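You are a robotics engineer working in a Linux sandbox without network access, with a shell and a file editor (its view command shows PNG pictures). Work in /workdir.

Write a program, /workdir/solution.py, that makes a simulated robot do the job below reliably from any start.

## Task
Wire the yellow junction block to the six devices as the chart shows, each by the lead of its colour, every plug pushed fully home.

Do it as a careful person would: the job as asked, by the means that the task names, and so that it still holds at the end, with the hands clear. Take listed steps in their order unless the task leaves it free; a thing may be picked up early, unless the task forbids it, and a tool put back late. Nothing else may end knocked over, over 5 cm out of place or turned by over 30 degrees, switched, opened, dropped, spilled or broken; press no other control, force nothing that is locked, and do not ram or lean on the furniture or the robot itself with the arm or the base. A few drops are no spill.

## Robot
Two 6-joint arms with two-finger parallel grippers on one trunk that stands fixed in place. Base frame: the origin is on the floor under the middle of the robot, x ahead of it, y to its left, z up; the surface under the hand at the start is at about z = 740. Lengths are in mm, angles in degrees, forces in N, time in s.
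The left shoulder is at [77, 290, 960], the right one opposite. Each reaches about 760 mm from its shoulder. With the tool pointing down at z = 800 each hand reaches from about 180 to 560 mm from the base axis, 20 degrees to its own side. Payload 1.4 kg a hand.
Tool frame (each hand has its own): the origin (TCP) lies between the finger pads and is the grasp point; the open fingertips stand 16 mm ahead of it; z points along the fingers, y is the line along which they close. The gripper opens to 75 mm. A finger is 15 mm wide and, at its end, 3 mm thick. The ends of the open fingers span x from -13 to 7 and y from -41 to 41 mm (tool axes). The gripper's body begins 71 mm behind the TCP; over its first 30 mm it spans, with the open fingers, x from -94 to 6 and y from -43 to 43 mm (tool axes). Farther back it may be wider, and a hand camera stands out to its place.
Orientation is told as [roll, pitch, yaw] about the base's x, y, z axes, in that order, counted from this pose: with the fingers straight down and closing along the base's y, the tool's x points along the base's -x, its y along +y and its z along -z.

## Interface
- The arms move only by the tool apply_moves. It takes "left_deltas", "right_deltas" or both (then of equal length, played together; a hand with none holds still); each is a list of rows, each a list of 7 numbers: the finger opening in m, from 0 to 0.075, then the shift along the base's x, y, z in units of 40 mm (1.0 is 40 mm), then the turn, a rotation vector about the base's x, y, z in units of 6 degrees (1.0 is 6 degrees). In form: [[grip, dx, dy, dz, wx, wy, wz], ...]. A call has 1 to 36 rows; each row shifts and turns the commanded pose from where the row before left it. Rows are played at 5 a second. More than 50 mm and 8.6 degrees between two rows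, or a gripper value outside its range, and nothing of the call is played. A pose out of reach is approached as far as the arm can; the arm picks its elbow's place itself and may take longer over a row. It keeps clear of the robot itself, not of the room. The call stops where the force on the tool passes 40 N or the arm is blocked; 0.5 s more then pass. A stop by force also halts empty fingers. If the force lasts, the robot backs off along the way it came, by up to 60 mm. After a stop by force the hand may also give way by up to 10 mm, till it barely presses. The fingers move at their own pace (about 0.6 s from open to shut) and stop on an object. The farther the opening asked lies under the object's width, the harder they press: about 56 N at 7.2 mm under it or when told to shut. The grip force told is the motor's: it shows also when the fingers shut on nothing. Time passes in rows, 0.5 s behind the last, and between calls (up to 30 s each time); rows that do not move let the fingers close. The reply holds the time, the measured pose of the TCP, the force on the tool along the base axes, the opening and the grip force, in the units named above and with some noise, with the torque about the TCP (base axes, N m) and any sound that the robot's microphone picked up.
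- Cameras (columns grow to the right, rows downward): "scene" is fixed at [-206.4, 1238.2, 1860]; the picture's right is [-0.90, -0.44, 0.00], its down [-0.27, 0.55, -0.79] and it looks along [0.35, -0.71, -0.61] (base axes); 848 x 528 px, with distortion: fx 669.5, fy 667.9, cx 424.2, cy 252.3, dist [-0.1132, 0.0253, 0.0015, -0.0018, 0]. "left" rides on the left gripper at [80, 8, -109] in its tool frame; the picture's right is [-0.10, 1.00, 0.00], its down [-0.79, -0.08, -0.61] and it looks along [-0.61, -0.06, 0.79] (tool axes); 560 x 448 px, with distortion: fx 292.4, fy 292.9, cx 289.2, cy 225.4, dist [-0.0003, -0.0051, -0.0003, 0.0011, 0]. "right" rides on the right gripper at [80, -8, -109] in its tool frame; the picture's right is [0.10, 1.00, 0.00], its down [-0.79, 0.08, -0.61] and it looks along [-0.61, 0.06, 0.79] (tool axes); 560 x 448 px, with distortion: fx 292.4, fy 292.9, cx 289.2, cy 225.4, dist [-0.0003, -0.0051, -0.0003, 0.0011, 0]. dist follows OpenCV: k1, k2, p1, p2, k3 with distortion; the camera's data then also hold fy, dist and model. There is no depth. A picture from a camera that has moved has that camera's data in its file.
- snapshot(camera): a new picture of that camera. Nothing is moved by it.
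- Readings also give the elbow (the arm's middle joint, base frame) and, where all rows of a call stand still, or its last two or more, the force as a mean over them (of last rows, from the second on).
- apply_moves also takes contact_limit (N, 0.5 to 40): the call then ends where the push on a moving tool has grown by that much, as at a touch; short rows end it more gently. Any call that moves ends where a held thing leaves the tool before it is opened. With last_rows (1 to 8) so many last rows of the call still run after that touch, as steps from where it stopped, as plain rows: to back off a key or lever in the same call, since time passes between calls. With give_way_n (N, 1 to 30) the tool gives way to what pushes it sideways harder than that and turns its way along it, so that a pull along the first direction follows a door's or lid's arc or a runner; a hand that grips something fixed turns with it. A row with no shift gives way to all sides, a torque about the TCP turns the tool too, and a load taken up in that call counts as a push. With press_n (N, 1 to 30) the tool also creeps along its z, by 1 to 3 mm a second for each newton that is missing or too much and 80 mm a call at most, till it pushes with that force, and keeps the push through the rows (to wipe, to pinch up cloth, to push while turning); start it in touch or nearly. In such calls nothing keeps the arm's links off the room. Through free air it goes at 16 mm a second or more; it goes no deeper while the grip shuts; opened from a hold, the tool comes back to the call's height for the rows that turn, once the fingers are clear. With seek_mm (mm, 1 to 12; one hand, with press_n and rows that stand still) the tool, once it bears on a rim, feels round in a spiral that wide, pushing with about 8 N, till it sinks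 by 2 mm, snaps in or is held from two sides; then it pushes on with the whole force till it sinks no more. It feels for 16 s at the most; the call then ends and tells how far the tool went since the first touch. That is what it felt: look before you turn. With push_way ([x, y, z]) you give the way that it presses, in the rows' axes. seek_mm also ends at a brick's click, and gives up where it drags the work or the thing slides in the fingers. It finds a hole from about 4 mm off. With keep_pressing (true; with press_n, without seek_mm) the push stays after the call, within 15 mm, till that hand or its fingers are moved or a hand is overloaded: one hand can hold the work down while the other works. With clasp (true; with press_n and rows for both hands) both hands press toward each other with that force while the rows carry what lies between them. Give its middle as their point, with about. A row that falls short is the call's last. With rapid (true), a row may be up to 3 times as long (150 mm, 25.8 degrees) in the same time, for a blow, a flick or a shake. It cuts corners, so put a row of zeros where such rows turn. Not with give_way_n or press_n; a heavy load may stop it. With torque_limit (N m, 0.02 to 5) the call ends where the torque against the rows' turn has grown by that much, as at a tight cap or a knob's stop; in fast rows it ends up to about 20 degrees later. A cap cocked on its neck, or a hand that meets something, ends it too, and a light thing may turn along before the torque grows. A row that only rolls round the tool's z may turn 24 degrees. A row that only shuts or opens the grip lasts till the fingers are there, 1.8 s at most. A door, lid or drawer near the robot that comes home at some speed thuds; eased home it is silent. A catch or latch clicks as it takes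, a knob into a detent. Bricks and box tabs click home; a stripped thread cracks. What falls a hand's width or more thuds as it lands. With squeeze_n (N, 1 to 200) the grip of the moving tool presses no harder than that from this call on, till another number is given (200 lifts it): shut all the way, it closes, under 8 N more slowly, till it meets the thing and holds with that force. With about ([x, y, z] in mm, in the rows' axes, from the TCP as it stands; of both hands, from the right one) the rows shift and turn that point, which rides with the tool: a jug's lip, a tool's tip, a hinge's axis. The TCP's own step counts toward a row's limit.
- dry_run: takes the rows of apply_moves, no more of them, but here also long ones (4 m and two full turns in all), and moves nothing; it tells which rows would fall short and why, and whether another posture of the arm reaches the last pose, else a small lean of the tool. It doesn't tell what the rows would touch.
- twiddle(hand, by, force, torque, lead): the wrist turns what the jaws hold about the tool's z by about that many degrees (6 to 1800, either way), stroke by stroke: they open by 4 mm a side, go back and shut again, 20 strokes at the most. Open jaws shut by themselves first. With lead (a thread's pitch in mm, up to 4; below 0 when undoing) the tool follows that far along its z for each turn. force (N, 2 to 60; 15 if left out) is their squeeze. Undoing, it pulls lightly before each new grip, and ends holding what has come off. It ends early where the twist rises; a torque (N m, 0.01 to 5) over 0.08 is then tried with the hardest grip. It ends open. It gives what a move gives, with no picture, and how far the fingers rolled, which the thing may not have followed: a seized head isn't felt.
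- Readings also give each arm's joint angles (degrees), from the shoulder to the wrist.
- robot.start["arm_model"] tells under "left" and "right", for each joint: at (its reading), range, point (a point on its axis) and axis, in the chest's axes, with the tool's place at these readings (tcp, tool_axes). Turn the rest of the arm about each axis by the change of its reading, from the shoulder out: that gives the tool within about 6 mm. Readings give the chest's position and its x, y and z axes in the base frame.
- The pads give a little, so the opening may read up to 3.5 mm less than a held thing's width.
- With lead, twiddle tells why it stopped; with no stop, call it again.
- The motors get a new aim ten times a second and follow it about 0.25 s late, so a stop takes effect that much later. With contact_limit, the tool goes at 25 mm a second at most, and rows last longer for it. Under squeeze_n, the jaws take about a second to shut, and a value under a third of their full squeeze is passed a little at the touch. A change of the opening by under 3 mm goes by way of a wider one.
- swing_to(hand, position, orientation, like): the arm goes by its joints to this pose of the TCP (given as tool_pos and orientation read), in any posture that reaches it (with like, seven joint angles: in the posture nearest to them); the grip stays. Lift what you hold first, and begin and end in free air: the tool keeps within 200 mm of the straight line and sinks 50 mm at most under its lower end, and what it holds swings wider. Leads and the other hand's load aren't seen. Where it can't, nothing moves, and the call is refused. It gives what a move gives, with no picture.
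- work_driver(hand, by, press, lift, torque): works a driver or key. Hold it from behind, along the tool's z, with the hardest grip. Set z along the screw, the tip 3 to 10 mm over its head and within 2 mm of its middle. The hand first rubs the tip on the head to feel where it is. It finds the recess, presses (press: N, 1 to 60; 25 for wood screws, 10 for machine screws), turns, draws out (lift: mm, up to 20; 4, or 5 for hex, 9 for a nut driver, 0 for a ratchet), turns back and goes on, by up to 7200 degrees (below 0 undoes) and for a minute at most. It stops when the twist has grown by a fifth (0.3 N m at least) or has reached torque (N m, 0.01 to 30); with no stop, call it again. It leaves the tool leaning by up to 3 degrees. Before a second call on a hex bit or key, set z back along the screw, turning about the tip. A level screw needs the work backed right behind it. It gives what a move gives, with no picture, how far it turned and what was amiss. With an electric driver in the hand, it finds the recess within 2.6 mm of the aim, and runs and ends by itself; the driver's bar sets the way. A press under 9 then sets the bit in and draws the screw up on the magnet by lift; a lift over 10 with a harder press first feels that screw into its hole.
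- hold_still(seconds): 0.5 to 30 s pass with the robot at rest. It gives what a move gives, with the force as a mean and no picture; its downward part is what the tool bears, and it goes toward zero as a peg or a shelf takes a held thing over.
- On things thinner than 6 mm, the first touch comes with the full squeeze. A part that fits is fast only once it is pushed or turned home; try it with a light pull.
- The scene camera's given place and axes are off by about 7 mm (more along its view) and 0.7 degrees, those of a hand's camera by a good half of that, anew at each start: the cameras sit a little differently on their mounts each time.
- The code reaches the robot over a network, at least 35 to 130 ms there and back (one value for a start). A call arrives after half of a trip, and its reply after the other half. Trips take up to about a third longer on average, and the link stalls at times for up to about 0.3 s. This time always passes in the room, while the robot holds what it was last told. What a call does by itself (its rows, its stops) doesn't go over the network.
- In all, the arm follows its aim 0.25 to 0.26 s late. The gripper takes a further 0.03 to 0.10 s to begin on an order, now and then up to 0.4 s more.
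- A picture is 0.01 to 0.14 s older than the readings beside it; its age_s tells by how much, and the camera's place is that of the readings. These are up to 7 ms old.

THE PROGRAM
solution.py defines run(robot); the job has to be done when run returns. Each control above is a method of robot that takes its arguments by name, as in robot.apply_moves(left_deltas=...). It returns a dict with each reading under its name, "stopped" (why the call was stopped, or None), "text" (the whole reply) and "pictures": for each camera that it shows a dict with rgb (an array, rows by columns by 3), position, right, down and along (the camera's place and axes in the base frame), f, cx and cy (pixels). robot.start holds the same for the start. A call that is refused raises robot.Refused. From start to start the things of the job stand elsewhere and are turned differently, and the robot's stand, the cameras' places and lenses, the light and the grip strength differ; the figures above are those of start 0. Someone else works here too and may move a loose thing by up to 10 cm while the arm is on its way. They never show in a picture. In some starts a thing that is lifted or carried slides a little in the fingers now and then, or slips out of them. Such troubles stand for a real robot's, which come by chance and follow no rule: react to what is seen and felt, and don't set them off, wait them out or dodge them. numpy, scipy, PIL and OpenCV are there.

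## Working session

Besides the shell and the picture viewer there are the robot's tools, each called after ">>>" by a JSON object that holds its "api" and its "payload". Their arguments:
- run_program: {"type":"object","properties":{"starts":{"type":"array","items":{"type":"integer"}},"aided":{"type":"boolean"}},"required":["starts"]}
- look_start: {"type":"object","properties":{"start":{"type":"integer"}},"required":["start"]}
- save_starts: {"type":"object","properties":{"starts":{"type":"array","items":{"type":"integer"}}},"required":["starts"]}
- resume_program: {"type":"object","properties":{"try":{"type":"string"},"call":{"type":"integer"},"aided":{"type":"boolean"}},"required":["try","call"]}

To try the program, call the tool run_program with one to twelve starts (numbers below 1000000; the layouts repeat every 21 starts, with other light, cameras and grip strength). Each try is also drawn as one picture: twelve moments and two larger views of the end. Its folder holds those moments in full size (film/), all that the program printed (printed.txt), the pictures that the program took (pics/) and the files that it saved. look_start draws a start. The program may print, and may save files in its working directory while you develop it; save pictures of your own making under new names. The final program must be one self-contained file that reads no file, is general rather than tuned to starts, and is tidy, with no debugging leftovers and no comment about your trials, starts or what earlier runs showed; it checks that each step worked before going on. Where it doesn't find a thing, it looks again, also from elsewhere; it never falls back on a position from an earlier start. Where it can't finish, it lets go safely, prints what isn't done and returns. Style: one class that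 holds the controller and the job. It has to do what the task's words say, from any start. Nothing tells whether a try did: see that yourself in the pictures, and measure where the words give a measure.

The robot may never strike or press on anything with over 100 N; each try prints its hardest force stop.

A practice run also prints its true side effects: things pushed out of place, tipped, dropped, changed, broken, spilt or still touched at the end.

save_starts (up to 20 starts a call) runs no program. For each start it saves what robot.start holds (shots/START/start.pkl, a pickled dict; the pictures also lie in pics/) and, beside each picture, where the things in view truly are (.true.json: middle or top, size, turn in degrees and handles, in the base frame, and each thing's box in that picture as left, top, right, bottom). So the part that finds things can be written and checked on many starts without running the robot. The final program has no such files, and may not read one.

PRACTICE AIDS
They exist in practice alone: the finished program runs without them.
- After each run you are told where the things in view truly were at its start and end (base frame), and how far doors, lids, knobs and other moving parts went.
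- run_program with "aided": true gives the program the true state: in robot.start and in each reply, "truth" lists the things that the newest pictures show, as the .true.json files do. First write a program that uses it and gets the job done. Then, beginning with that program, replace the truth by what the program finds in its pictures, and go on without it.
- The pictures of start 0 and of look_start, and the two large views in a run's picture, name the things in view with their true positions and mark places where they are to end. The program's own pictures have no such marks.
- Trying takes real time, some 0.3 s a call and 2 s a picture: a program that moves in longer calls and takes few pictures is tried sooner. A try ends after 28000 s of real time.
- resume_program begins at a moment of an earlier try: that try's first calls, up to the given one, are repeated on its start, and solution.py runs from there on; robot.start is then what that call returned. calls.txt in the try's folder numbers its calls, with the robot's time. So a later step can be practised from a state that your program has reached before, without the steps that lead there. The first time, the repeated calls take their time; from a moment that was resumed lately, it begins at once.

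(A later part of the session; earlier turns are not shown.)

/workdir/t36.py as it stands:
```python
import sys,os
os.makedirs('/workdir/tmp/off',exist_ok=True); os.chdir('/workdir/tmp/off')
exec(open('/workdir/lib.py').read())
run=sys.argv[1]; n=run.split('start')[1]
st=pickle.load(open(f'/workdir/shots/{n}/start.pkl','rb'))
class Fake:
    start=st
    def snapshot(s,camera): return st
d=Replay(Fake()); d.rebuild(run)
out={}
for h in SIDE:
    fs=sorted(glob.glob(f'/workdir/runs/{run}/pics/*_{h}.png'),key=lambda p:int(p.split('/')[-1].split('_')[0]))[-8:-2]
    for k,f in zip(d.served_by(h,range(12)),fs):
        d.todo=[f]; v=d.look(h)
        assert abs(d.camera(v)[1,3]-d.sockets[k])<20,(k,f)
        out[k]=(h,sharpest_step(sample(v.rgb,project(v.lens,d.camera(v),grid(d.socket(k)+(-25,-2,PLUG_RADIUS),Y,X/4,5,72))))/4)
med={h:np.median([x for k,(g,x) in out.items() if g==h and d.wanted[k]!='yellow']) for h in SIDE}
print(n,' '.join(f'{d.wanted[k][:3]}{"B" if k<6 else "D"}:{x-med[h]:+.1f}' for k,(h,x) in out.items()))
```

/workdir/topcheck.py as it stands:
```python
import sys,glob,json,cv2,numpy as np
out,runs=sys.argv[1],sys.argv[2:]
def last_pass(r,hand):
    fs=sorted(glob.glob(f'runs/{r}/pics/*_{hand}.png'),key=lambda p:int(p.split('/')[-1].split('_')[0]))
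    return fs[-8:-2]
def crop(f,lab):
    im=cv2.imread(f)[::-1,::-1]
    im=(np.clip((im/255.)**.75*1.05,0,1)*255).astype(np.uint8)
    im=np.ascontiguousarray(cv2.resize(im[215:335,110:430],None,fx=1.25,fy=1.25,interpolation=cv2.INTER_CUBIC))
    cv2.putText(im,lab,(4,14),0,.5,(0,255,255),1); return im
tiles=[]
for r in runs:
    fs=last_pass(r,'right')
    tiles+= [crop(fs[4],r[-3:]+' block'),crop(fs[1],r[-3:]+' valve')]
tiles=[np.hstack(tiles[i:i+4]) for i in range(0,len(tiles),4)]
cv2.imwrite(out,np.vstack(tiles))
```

>>> {"api": "run_program", "payload": {"starts": [905,909,911,913,914,916,919,920,921,923]}}

```text
start 905: the program ran to its end; ended at 1137 s after 551 calls; force stops 0; side effects: none; picture: runs/040_start905/film.png
truly, at the start (base frame, mm): grey lead middle [335.0, -25.0, 743.0]; grey plug middle [472.0, -6.0, 747.0], turned -100.0 degrees; grey plug middle [458.0, -89.0, 747.0], turned -100.0 degrees; orange lead middle [257.0, 195.0, 744.0]; orange plug middle [388.0, 258.0, 747.0], turned -76.0 degrees; orange plug middle [383.0, 191.0, 747.0], turned -73.0 degrees; green lead middle [260.0, -360.0, 742.0]; green plug middle [354.0, -258.0, 747.0], turned -59.0 degrees; green plug middle [396.0, -331.0, 747.0], turned -60.0 degrees; purple lead middle [341.0, 236.0, 743.0]; purple plug middle [454.0, 312.0, 747.0], turned -74.0 degrees; purple plug middle [481.0, 233.0, 747.0], turned -74.0 degrees; black lead middle [274.0, 116.0, 745.0]; black plug middle [410.0, 118.0, 747.0], turned -107.0 degrees; black plug middle [393.0, 43.0, 747.0], turned -108.0 degrees; yellow lead middle [328.0, -259.0, 744.0]
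truly, at the end (base frame, mm): grey lead middle [406.0, -29.0, 770.0]; grey plug middle [514.0, -166.0, 779.0], turned 92.0 degrees; grey plug middle [514.0, 120.0, 780.0], turned -90.0 degrees; orange lead middle [408.0, 232.0, 758.0]; orange plug middle [514.0, 82.0, 780.0], turned -90.0 degrees; orange plug middle [514.0, 370.0, 780.0], turned 89.0 degrees; green lead middle [396.0, 161.0, 765.0]; green plug middle [514.0, 293.0, 780.0], turned -90.0 degrees; green plug middle [514.0, 44.0, 780.0], turned -90.0 degrees; purple lead middle [400.0, 123.0, 770.0]; purple plug middle [514.0, 6.0, 780.0], turned -91.0 degrees; purple plug middle [514.0, 216.0, 780.0], turned 90.0 degrees; black lead middle [404.0, -177.0, 759.0]; black plug middle [514.0, -32.0, 780.0], turned -90.0 degrees; black plug middle [514.0, -320.0, 780.0], turned -90.0 degrees; yellow lead middle [392.0, -163.0, 775.0]
All six leads are plugged in.

start 909: the program ran to its end; ended at 1263 s after 622 calls; force stops 0; side effects: none; picture: runs/040_start909/film.png
truly, at the start (base frame, mm): grey lead middle [298.0, -44.0, 745.0]; grey plug middle [357.0, 70.0, 747.0], turned -52.0 degrees; grey plug middle [439.0, 12.0, 747.0], turned -60.0 degrees; orange lead middle [320.0, 274.0, 743.0]; orange plug middle [459.0, 279.0, 747.0], turned -106.0 degrees; orange plug middle [436.0, 198.0, 747.0], turned -106.0 degrees; green lead middle [303.0, -350.0, 743.0]; green plug middle [418.0, -272.0, 747.0], turned -73.0 degrees; green plug middle [442.0, -352.0, 747.0], turned -73.0 degrees; purple lead middle [337.0, 422.0, 743.0]; purple plug middle [476.0, 426.0, 747.0], turned -106.0 degrees; purple plug middle [453.0, 345.0, 747.0], turned -106.0 degrees; black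 lead middle [337.0, 86.0, 743.0]; black plug middle [474.0, 138.0, 747.0], turned -85.0 degrees; black plug middle [461.0, 49.0, 747.0], turned -82.0 degrees; yellow lead middle [295.0, -102.0, 743.0]
truly, at the end (base frame, mm): grey lead middle [407.0, -29.0, 763.0]; grey plug middle [514.0, -166.0, 780.0], turned 91.0 degrees; grey plug middle [514.0, 120.0, 780.0], turned -89.0 degrees; orange lead middle [407.0, 230.0, 764.0]; orange plug middle [514.0, 82.0, 780.0], turned -90.0 degrees; orange plug middle [514.0, 370.0, 780.0], turned 90.0 degrees; green lead middle [396.0, 170.0, 764.0]; green plug middle [514.0, 293.0, 780.0], turned -90.0 degrees; green plug middle [514.0, 44.0, 780.0], turned -90.0 degrees; purple lead middle [391.0, 111.0, 760.0]; purple plug middle [514.0, 216.0, 780.0], turned -89.0 degrees; purple plug middle [514.0, 6.0, 780.0], turned -90.0 degrees; black lead middle [405.0, -180.0, 762.0]; black plug middle [514.0, -320.0, 780.0], turned 90.0 degrees; black plug middle [514.0, -32.0, 780.0], turned -90.0 degrees; yellow lead middle [396.0, -180.0, 759.0]
All six leads are plugged in.

start 911: the program ran to its end; ended at 1080 s after 514 calls; force stops 0; side effects: none; picture: runs/040_start911/film.png
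truly, at the start (base frame, mm): grey lead middle [294.0, -34.0, 744.0]; grey plug middle [444.0, -16.0, 747.0], turned -96.0 degrees; grey plug middle [403.0, -98.0, 747.0], turned -95.0 degrees; orange lead middle [278.0, 157.0, 744.0]; orange plug middle [414.0, 176.0, 747.0], turned -102.0 degrees; orange plug middle [396.0, 72.0, 747.0], turned -110.0 degrees; green lead middle [255.0, -189.0, 743.0]; green plug middle [393.0, -198.0, 747.0], turned -111.0 degrees; green plug middle [362.0, -276.0, 747.0], turned -111.0 degrees; purple lead middle [325.0, 356.0, 743.0]; purple plug middle [460.0, 388.0, 747.0], turned -94.0 degrees; purple plug middle [454.0, 305.0, 747.0], turned -94.0 degrees; black lead middle [332.0, 69.0, 743.0]; black plug middle [457.0, 121.0, 747.0], turned -90.0 degrees; black plug middle [470.0, 35.0, 747.0], turned -90.0 degrees; yellow lead middle [323.0, -94.0, 743.0]
truly, at the end (base frame, mm): grey lead middle [407.0, -29.0, 770.0]; grey plug middle [514.0, -166.0, 780.0], turned 90.0 degrees; grey plug middle [514.0, 119.0, 780.0], turned -89.0 degrees; orange lead middle [409.0, 228.0, 760.0]; orange plug middle [514.0, 82.0, 780.0], turned -89.0 degrees; orange plug middle [514.0, 370.0, 780.0], turned 88.0 degrees; green lead middle [396.0, 170.0, 764.0]; green plug middle [514.0, 293.0, 779.0], turned -90.0 degrees; green plug middle [514.0, 44.0, 780.0], turned -90.0 degrees; purple lead middle [390.0, 111.0, 762.0]; purple plug middle [514.0, 215.0, 780.0], turned -89.0 degrees; purple plug middle [514.0, 6.0, 780.0], turned -91.0 degrees; black lead middle [406.0, -181.0, 769.0]; black plug middle [514.0, -320.0, 780.0], turned 90.0 degrees; black plug middle [514.0, -32.0, 779.0], turned -90.0 degrees; yellow lead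 middle [393.0, -170.0, 766.0]
All six leads are plugged in.

start 913: the program ran to its end; ended at 1414 s after 688 calls; force stops 0; side effects: none; picture: runs/040_start913/film.png
truly, at the start (base frame, mm): grey lead middle [310.0, 18.0, 744.0]; grey plug middle [443.0, -7.0, 747.0], turned -116.0 degrees; grey plug middle [415.0, -73.0, 747.0], turned -116.0 degrees; orange lead middle [346.0, 242.0, 743.0]; orange plug middle [479.0, 283.0, 747.0], turned -90.0 degrees; orange plug middle [478.0, 199.0, 747.0], turned -90.0 degrees; green lead middle [266.0, -354.0, 743.0]; green plug middle [381.0, -276.0, 747.0], turned -74.0 degrees; green plug middle [405.0, -357.0, 747.0], turned -74.0 degrees; purple lead middle [285.0, 364.0, 743.0]; purple plug middle [416.0, 406.0, 747.0], turned -90.0 degrees; purple plug middle [417.0, 322.0, 747.0], turned -90.0 degrees; black lead middle [339.0, 77.0, 744.0]; black plug middle [465.0, 141.0, 747.0], turned -77.0 degrees; black plug middle [471.0, 65.0, 747.0], turned -79.0 degrees; yellow lead middle [341.0, -120.0, 743.0]
truly, at the end (base frame, mm): grey lead middle [417.0, -18.0, 770.0]; grey plug middle [514.0, -166.0, 780.0], turned -90.0 degrees; grey plug middle [514.0, 120.0, 780.0], turned -88.0 degrees; orange lead middle [406.0, 230.0, 763.0]; orange plug middle [514.0, 82.0, 780.0], turned -90.0 degrees; orange plug middle [514.0, 369.0, 780.0], turned 91.0 degrees; green lead middle [396.0, 170.0, 764.0]; green plug middle [514.0, 293.0, 780.0], turned -90.0 degrees; green plug middle [514.0, 44.0, 780.0], turned -90.0 degrees; purple lead middle [415.0, 108.0, 760.0]; purple plug middle [514.0, 6.0, 779.0], turned -90.0 degrees; purple plug middle [514.0, 215.0, 780.0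], turned -89.0 degrees; black lead middle [402.0, -175.0, 784.0]; black plug middle [514.0, -320.0, 780.0], turned 90.0 degrees; black plug middle [514.0, -32.0, 780.0], turned 90.0 degrees; yellow lead middle [406.0, -171.0, 771.0]
Trying again: the black plug did not go in.
All six leads are plugged in.

start 914: the program ran to its end; ended at 1387 s after 662 calls; force stops 0; side effects: none; picture: runs/040_start914/film.png
truly, at the start (base frame, mm): grey lead middle [292.0, -108.0, 745.0]; grey plug middle [380.0, -1.0, 747.0], turned -60.0 degrees; grey plug middle [426.0, -71.0, 747.0], turned -58.0 degrees; orange lead middle [251.0, 193.0, 743.0]; orange plug middle [386.0, 166.0, 747.0], turned -118.0 degrees; orange plug middle [348.0, 92.0, 747.0], turned -117.0 degrees; green lead middle [350.0, -324.0, 743.0]; green plug middle [473.0, -259.0, 747.0], turned -80.0 degrees; green plug middle [488.0, -341.0, 747.0], turned -80.0 degrees; purple lead middle [304.0, 420.0, 743.0]; purple plug middle [437.0, 381.0, 747.0], turned -124.0 degrees; purple plug middle [390.0, 311.0, 747.0], turned -124.0 degrees; black lead middle [350.0, 162.0, 744.0]; black plug middle [488.0, 157.0, 747.0], turned -107.0 degrees; black plug middle [460.0, 78.0, 747.0], turned -111.0 degrees; yellow lead middle [305.0, -159.0, 743.0]
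truly, at the end (base frame, mm): grey lead middle [409.0, -16.0, 762.0]; grey plug middle [514.0, -166.0, 780.0], turned -90.0 degrees; grey plug middle [514.0, 120.0, 780.0], turned 90.0 degrees; orange lead middle [407.0, 231.0, 762.0]; orange plug middle [514.0, 82.0, 780.0], turned -90.0 degrees; orange plug middle [514.0, 370.0, 780.0], turned 90.0 degrees; green lead middle [421.0, 166.0, 766.0]; green plug middle [514.0, 44.0, 779.0], turned -90.0 degrees; green plug middle [514.0, 293.0, 780.0], turned -90.0 degrees; purple lead middle [391.0, 112.0, 761.0]; purple plug middle [514.0, 216.0, 780.0], turned -90.0 degrees; purple plug middle [514.0, 6.0, 780.0], turned -91.0 degrees; black lead middle [406.0, -177.0, 758.0]; black plug middle [513.0, -32.0, 779.0], turned -90.0 degrees; black plug middle [514.0, -320.0, 780.0], turned -90.0 degrees; yellow lead middle [387.0, -158.0, 761.0]
Trying again: the plug in the right hand is stuck.
All six leads are plugged in.

start 916: the program ran to its end; ended at 1192 s after 575 calls; force stops 0; side effects: none; picture: runs/040_start916/film.png
truly, at the start (base frame, mm): grey lead middle [296.0, -85.0, 746.0]; grey plug middle [397.0, 3.0, 747.0], turned -72.0 degrees; grey plug middle [437.0, -71.0, 747.0], turned -67.0 degrees; orange lead middle [329.0, 288.0, 743.0]; orange plug middle [469.0, 280.0, 747.0], turned -112.0 degrees; orange plug middle [436.0, 203.0, 747.0], turned -109.0 degrees; green lead middle [336.0, -292.0, 743.0]; green plug middle [474.0, -271.0, 747.0], turned -101.0 degrees; green plug middle [458.0, -353.0, 747.0], turned -101.0 degrees; purple lead middle [327.0, 322.0, 746.0]; purple plug middle [421.0, 415.0, 747.0], turned -65.0 degrees; purple plug middle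 [462.0, 358.0, 747.0], turned -61.0 degrees; black lead middle [340.0, 125.0, 743.0]; black plug middle [478.0, 142.0, 747.0], turned -100.0 degrees; black plug middle [463.0, 59.0, 747.0], turned -100.0 degrees; yellow lead middle [295.0, -135.0, 743.0]
truly, at the end (base frame, mm): grey lead middle [410.0, -22.0, 771.0]; grey plug middle [514.0, -166.0, 780.0], turned -90.0 degrees; grey plug middle [514.0, 119.0, 780.0], turned -88.0 degrees; orange lead middle [404.0, 226.0, 758.0]; orange plug middle [514.0, 370.0, 780.0], turned -90.0 degrees; orange plug middle [514.0, 82.0, 780.0], turned -90.0 degrees; green lead middle [397.0, 166.0, 759.0]; green plug middle [514.0, 293.0, 780.0], turned -90.0 degrees; green plug middle [514.0, 44.0, 780.0], turned -90.0 degrees; purple lead middle [394.0, 118.0, 771.0]; purple plug middle [514.0, 6.0, 780.0], turned -90.0 degrees; purple plug middle [514.0, 216.0, 780.0], turned 90.0 degrees; black lead middle [404.0, -177.0, 758.0]; black plug middle [513.0, -32.0, 779.0], turned -90.0 degrees; black plug middle [514.0, -320.0, 780.0], turned -90.0 degrees; yellow lead middle [395.0, -163.0, 774.0]
All six leads are plugged in.

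start 919: the program ran to its end; ended at 1134 s after 545 calls; force stops 0; side effects: none; picture: runs/040_start919/film.png
truly, at the start (base frame, mm): grey lead middle [312.0, -60.0, 744.0]; grey plug middle [435.0, 5.0, 747.0], turned -80.0 degrees; grey plug middle [450.0, -78.0, 747.0], turned -80.0 degrees; orange lead middle [280.0, 207.0, 744.0]; orange plug middle [411.0, 252.0, 747.0], turned -88.0 degrees; orange plug middle [414.0, 169.0, 747.0], turned -89.0 degrees; green lead middle [349.0, -343.0, 743.0]; green plug middle [470.0, -274.0, 747.0], turned -78.0 degrees; green plug middle [488.0, -356.0, 747.0], turned -78.0 degrees; purple lead middle [344.0, 378.0, 743.0]; purple plug middle [482.0, 384.0, 747.0], turned -105.0 degrees; purple plug middle [460.0, 303.0, 747.0], turned -105.0 degrees; black lead middle [348.0, 160.0, 743.0]; black plug middle [484.0, 178.0, 747.0], turned -99.0 degrees; black plug middle [471.0, 95.0, 747.0], turned -99.0 degrees; yellow lead middle [299.0, -90.0, 743.0]
truly, at the end (base frame, mm): grey lead middle [403.0, -24.0, 760.0]; grey plug middle [514.0, 120.0, 780.0], turned -89.0 degrees; grey plug middle [513.0, -166.0, 779.0], turned -91.0 degrees; orange lead middle [408.0, 230.0, 761.0]; orange plug middle [514.0, 82.0, 780.0], turned -90.0 degrees; orange plug middle [514.0, 370.0, 780.0], turned 90.0 degrees; green lead middle [395.0, 168.0, 765.0]; green plug middle [514.0, 293.0, 781.0], turned -90.0 degrees; green plug middle [514.0, 44.0, 780.0], turned -90.0 degrees; purple lead middle [391.0, 110.0, 761.0]; purple plug middle [514.0, 216.0, 781.0], turned -90.0 degrees; purple plug middle [514.0, 6.0, 780.0], turned -90.0 degrees; black lead middle [404.0, -177.0, 762.0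]; black plug middle [514.0, -32.0, 780.0], turned -90.0 degrees; black plug middle [514.0, -320.0, 780.0], turned -90.0 degrees; yellow lead middle [410.0, -153.0, 759.0]
All six leads are plugged in.

start 920: the program ran to its end; ended at 1082 s after 532 calls; force stops 0; side effects: none; picture: runs/040_start920/film.png
truly, at the start (base frame, mm): grey lead middle [284.0, -37.0, 743.0]; grey plug middle [414.0, 3.0, 747.0], turned -97.0 degrees; grey plug middle [417.0, -83.0, 747.0], turned -90.0 degrees; orange lead middle [272.0, 185.0, 745.0]; orange plug middle [386.0, 263.0, 747.0], turned -69.0 degrees; orange plug middle [405.0, 198.0, 747.0], turned -73.0 degrees; green lead middle [273.0, -279.0, 743.0]; green plug middle [411.0, -263.0, 747.0], turned -101.0 degrees; green plug middle [395.0, -346.0, 747.0], turned -101.0 degrees; purple lead middle [332.0, 371.0, 743.0]; purple plug middle [458.0, 429.0, 747.0], turned -83.0 degrees; purple plug middle [469.0, 346.0, 747.0], turned -83.0 degrees; black lead middle [308.0, 123.0, 743.0]; black plug middle [444.0, 120.0, 747.0], turned -107.0 degrees; black plug middle [423.0, 42.0, 747.0], turned -106.0 degrees; yellow lead middle [261.0, -59.0, 744.0]
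truly, at the end (base frame, mm): grey lead middle [403.0, -22.0, 761.0]; grey plug middle [514.0, 120.0, 780.0], turned -90.0 degrees; grey plug middle [513.0, -166.0, 779.0], turned -90.0 degrees; orange lead middle [404.0, 226.0, 758.0]; orange plug middle [514.0, 370.0, 780.0], turned -90.0 degrees; orange plug middle [514.0, 82.0, 780.0], turned -90.0 degrees; green lead middle [397.0, 167.0, 760.0]; green plug middle [514.0, 293.0, 781.0], turned -90.0 degrees; green plug middle [514.0, 44.0, 780.0], turned -90.0 degrees; purple lead middle [395.0, 119.0, 772.0]; purple plug middle [514.0, 6.0, 780.0], turned -91.0 degrees; purple plug middle [514.0, 216.0, 780.0], turned 90.0 degrees; black lead middle [408.0, -181.0, 762.0]; black plug middle [514.0, -320.0, 780.0], turned 90.0 degrees; black plug middle [514.0, -32.0, 780.0], turned -91.0 degrees; yellow lead middle [408.0, -156.0, 760.0]
All six leads are plugged in.

start 921: the program ran to its end; ended at 1086 s after 539 calls; force stops 0; side effects: none; picture: runs/040_start921/film.png
truly, at the start (base frame, mm): grey lead middle [335.0, -115.0, 744.0]; grey plug middle [444.0, -25.0, 747.0], turned -62.0 degrees; grey plug middle [467.0, -98.0, 747.0], turned -65.0 degrees; orange lead middle [267.0, 180.0, 744.0]; orange plug middle [403.0, 202.0, 747.0], turned -99.0 degrees; orange plug middle [391.0, 118.0, 747.0], turned -99.0 degrees; green lead middle [262.0, -352.0, 743.0]; green plug middle [372.0, -268.0, 747.0], turned -70.0 degrees; green plug middle [400.0, -347.0, 747.0], turned -70.0 degrees; purple lead middle [275.0, 380.0, 743.0]; purple plug middle [405.0, 428.0, 747.0], turned -87.0 degrees; purple plug middle [409.0, 344.0, 747.0], turned -87.0 degrees; black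 lead middle [345.0, 125.0, 743.0]; black plug middle [477.0, 166.0, 747.0], turned -90.0 degrees; black plug middle [477.0, 82.0, 747.0], turned -91.0 degrees; yellow lead middle [336.0, -203.0, 744.0]
truly, at the end (base frame, mm): grey lead middle [408.0, -22.0, 772.0]; grey plug middle [514.0, 119.0, 780.0], turned -49.0 degrees; grey plug middle [514.0, -166.0, 780.0], turned 90.0 degrees; orange lead middle [404.0, 226.0, 758.0]; orange plug middle [514.0, 370.0, 780.0], turned -90.0 degrees; orange plug middle [514.0, 82.0, 780.0], turned -90.0 degrees; green lead middle [396.0, 163.0, 761.0]; green plug middle [514.0, 293.0, 780.0], turned -90.0 degrees; green plug middle [514.0, 44.0, 780.0], turned -90.0 degrees; purple lead middle [399.0, 122.0, 767.0]; purple plug middle [514.0, 6.0, 780.0], turned -91.0 degrees; purple plug middle [514.0, 215.0, 780.0], turned 91.0 degrees; black lead middle [408.0, -180.0, 765.0]; black plug middle [514.0, -320.0, 780.0], turned 90.0 degrees; black plug middle [514.0, -32.0, 780.0], turned -90.0 degrees; yellow lead middle [390.0, -166.0, 773.0]
All six leads are plugged in.

start 923: the program ran to its end; ended at 1226 s after 600 calls; force stops 0; side effects: none; picture: runs/040_start923/film.png
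truly, at the start (base frame, mm): grey lead middle [277.0, -9.0, 743.0]; grey plug middle [381.0, 83.0, 747.0], turned -68.0 degrees; grey plug middle [417.0, -2.0, 747.0], turned -71.0 degrees; orange lead middle [292.0, 237.0, 744.0]; orange plug middle [413.0, 302.0, 747.0], turned -86.0 degrees; orange plug middle [431.0, 209.0, 747.0], turned -82.0 degrees; green lead middle [266.0, -378.0, 741.0]; green plug middle [362.0, -278.0, 747.0], turned -61.0 degrees; green plug middle [402.0, -352.0, 747.0], turned -61.0 degrees; purple lead middle [319.0, 328.0, 744.0]; purple plug middle [421.0, 415.0, 747.0], turned -65.0 degrees; purple plug middle [461.0, 342.0, 747.0], turned -71.0 degrees; black lead middle [320.0, 99.0, 744.0]; black plug middle [474.0, 151.0, 747.0], turned -84.0 degrees; black plug middle [424.0, 20.0, 747.0], turned -96.0 degrees; yellow lead middle [292.0, -135.0, 743.0]
truly, at the end (base frame, mm): grey lead middle [404.0, -22.0, 757.0]; grey plug middle [514.0, 120.0, 780.0], turned -90.0 degrees; grey plug middle [513.0, -166.0, 779.0], turned -90.0 degrees; orange lead middle [404.0, 225.0, 760.0]; orange plug middle [514.0, 370.0, 780.0], turned -90.0 degrees; orange plug middle [514.0, 82.0, 780.0], turned -90.0 degrees; green lead middle [396.0, 169.0, 759.0]; green plug middle [514.0, 293.0, 780.0], turned -90.0 degrees; green plug middle [514.0, 44.0, 780.0], turned -90.0 degrees; purple lead middle [397.0, 111.0, 762.0]; purple plug middle [514.0, 216.0, 780.0], turned -85.0 degrees; purple plug middle [514.0, 6.0, 780.0], turned -164.0 degrees; black lead middle [405.0, -180.0, 762.0]; black plug middle [513.0, -320.0, 779.0], turned 90.0 degrees; black plug middle [514.0, -32.0, 780.0], turned -90.0 degrees; yellow lead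 middle [397.0, -182.0, 760.0]
All six leads are plugged in.
```

>>> {"api": "save_starts", "payload": {"starts": [905,909,911,913,914,916,919,920,921,923]}}

```text
shots/905: start.pkl, pics/000_scene.true.json, pics/000_right.true.json, pics/000_left.true.json
shots/909: start.pkl, pics/000_scene.true.json, pics/000_right.true.json, pics/000_left.true.json
shots/911: start.pkl, pics/000_scene.true.json, pics/000_right.true.json, pics/000_left.true.json
shots/913: start.pkl, pics/000_scene.true.json, pics/000_right.true.json, pics/000_left.true.json
shots/914: start.pkl, pics/000_scene.true.json, pics/000_right.true.json, pics/000_left.true.json
shots/916: start.pkl, pics/000_scene.true.json, pics/000_right.true.json, pics/000_left.true.json
shots/919: start.pkl, pics/000_scene.true.json, pics/000_right.true.json, pics/000_left.true.json
shots/920: start.pkl, pics/000_scene.true.json, pics/000_right.true.json, pics/000_left.true.json
shots/921: start.pkl, pics/000_scene.true.json, pics/000_right.true.json, pics/000_left.true.json
shots/923: start.pkl, pics/000_scene.true.json, pics/000_right.true.json, pics/000_left.true.json
```

```bash
cd /workdir && for r in $(cd runs; ls -d 040*); do timeout 200 python3 t36.py $r 2>&1 | tail -1; done
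python3 topcheck.py tmp/x.png $(cd runs; ls -d 040*)
python3 - <<'EOF'
import cv2,glob,numpy as np
def pic(r,h,i):
    f=sorted(glob.glob(f'runs/040_start{r}/pics/*_{h}.png'),key=lambda p:int(p.split('/')[-1].split('_')[0]))[-8:-2][i]
    im=cv2.imread(f)[::-1,::-1][215:400,80:480]
    im=np.ascontiguousarray(cv2.resize((np.clip((im/255.)**.75,0,1)*255).astype(np.uint8),None,fx=2,fy=2,interpolation=cv2.INTER_CUBIC))
    cv2.putText(im,str(r),(4,20),0,.7,(0,0,255),2); return im
cv2.imwrite('tmp/x.png',np.vstack([cv2.imread('tmp/x.png'),np.hstack([pic(921,'left',2),pic(923,'right',5)])]))
EOF
md5sum solution.py solution_final_v3.py
```

```text
905 greB:+0.4 oraB:+0.4 greB:+0.1 purD:-0.1 greD:-0.4 oraD:-2.4 blaD:+0.1 yelD:+0.4 greD:-0.4 yelB:+0.6 blaB:+1.6 purB:-0.1
909 greB:-1.0 oraB:-0.8 greB:+0.2 purD:+0.0 greD:+0.0 oraD:+0.0 blaD:-1.6 yelD:-0.9 greD:-0.4 yelB:-0.4 blaB:+0.6 purB:+0.4
911 greB:+0.0 oraB:-0.8 greB:+0.0 purD:+0.0 greD:-1.0 oraD:+0.2 blaD:-0.5 yelD:-0.2 greD:-0.5 yelB:+0.2 blaB:+0.5 purB:+1.8
913 greB:-1.4 oraB:-0.1 greB:-0.4 purD:+0.1 greD:+0.9 oraD:+0.4 blaD:-0.5 yelD:+0.0 greD:+0.0 yelB:+0.5 blaB:+1.2 purB:+0.0
914 greB:-0.9 oraB:+0.4 greB:+0.6 purD:-0.1 greD:+0.1 oraD:-0.6 blaD:+0.0 yelD:+0.0 greD:+0.0 yelB:+0.8 blaB:-1.0 purB:+1.5
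916 greB:-0.9 oraB:-0.1 greB:+0.1 purD:+0.4 greD:+0.4 oraD:-0.1 blaD:-1.2 yelD:-0.5 greD:-0.5 yelB:+1.0 blaB:+0.5 purB:+1.8
919 greB:-0.4 oraB:-0.6 greB:-0.1 purD:+0.4 greD:+0.6 oraD:+0.1 blaD:-0.6 yelD:-0.1 greD:-1.4 yelB:+0.1 blaB:+0.6 purB:+0.6
920 greB:-1.6 oraB:-0.1 greB:-0.1 purD:+0.1 greD:+0.9 oraD:+0.9 blaD:+0.2 yelD:+0.0 greD:-2.0 yelB:-0.8 blaB:+0.0 purB:+0.0
921 greB:+0.0 oraB:+0.2 greB:+0.8 purD:-0.2 greD:+0.0 oraD:-0.5 blaD:+0.0 yelD:+0.2 greD:+0.0 yelB:+0.5 blaB:+0.0 purB:+2.0
923 greB:-0.8 oraB:-0.5 greB:+0.0 purD:+0.2 greD:+0.2 oraD:+0.0 blaD:-0.2 yelD:+0.5 greD:-0.5 yelB:+0.8 blaB:+0.2 purB:+2.2
62623ce8d9150bcb58445b0d5646ff4a  solution.py
62623ce8d9150bcb58445b0d5646ff4a  solution_final_v3.py
```

View /workdir/tmp/x.png

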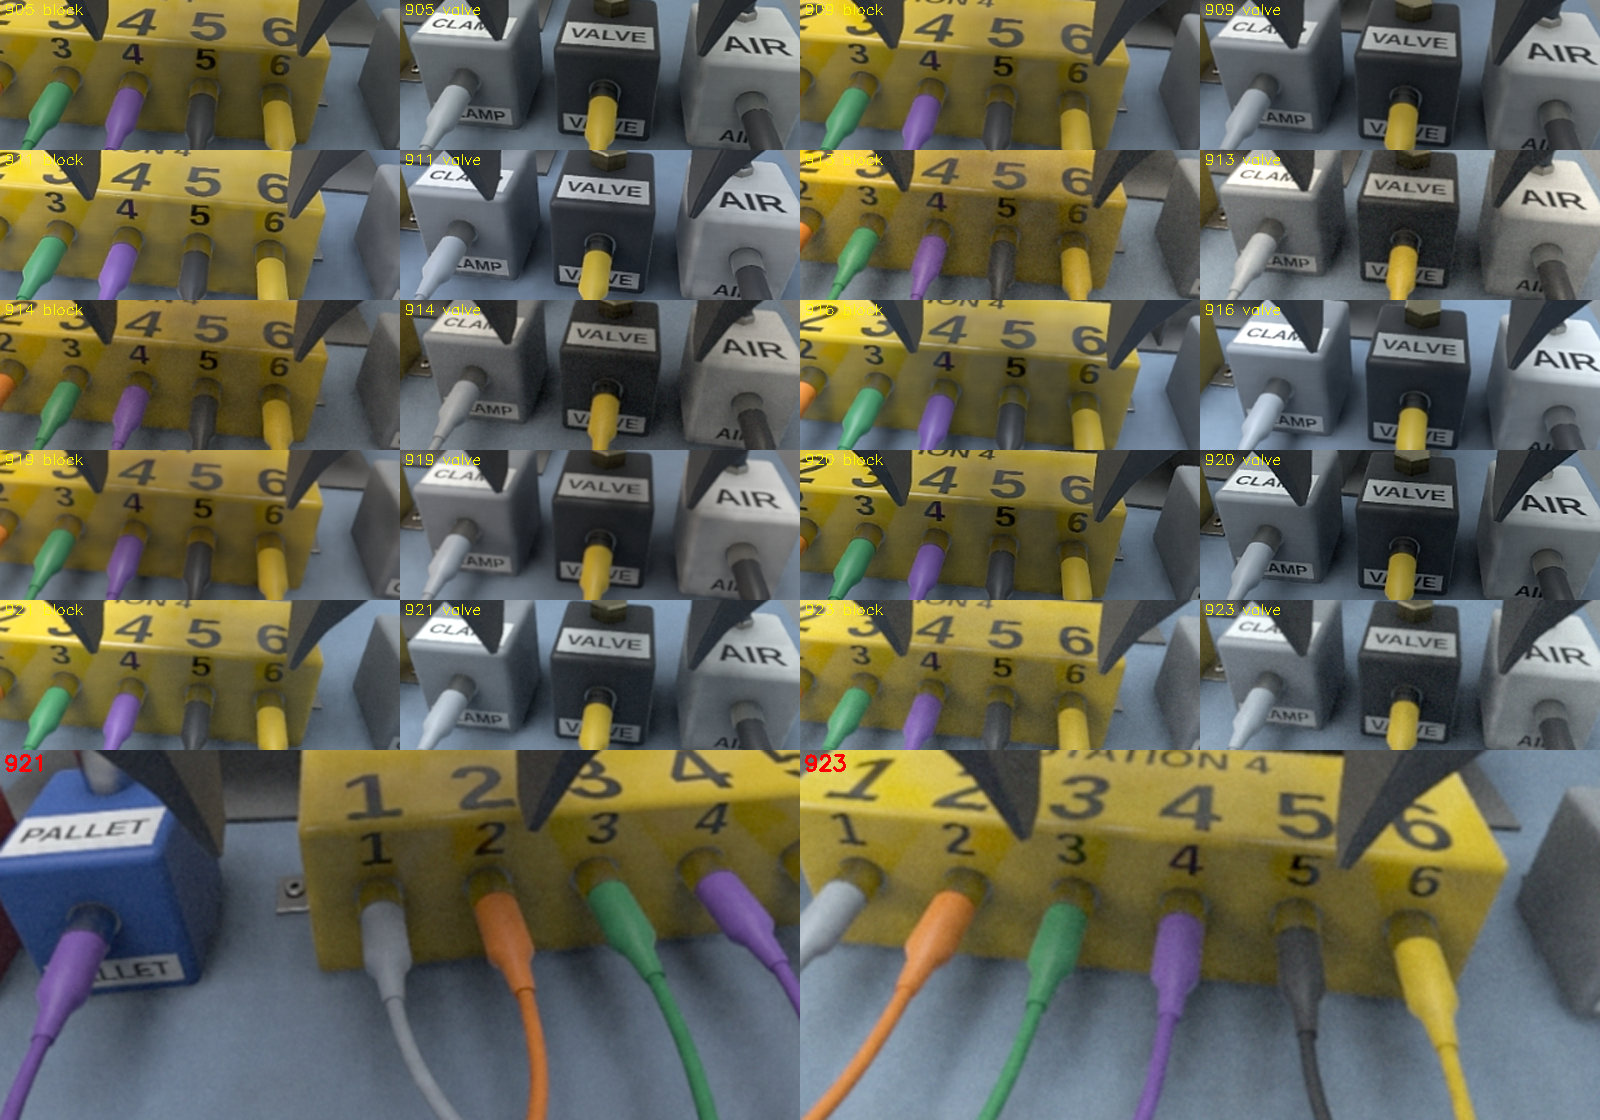

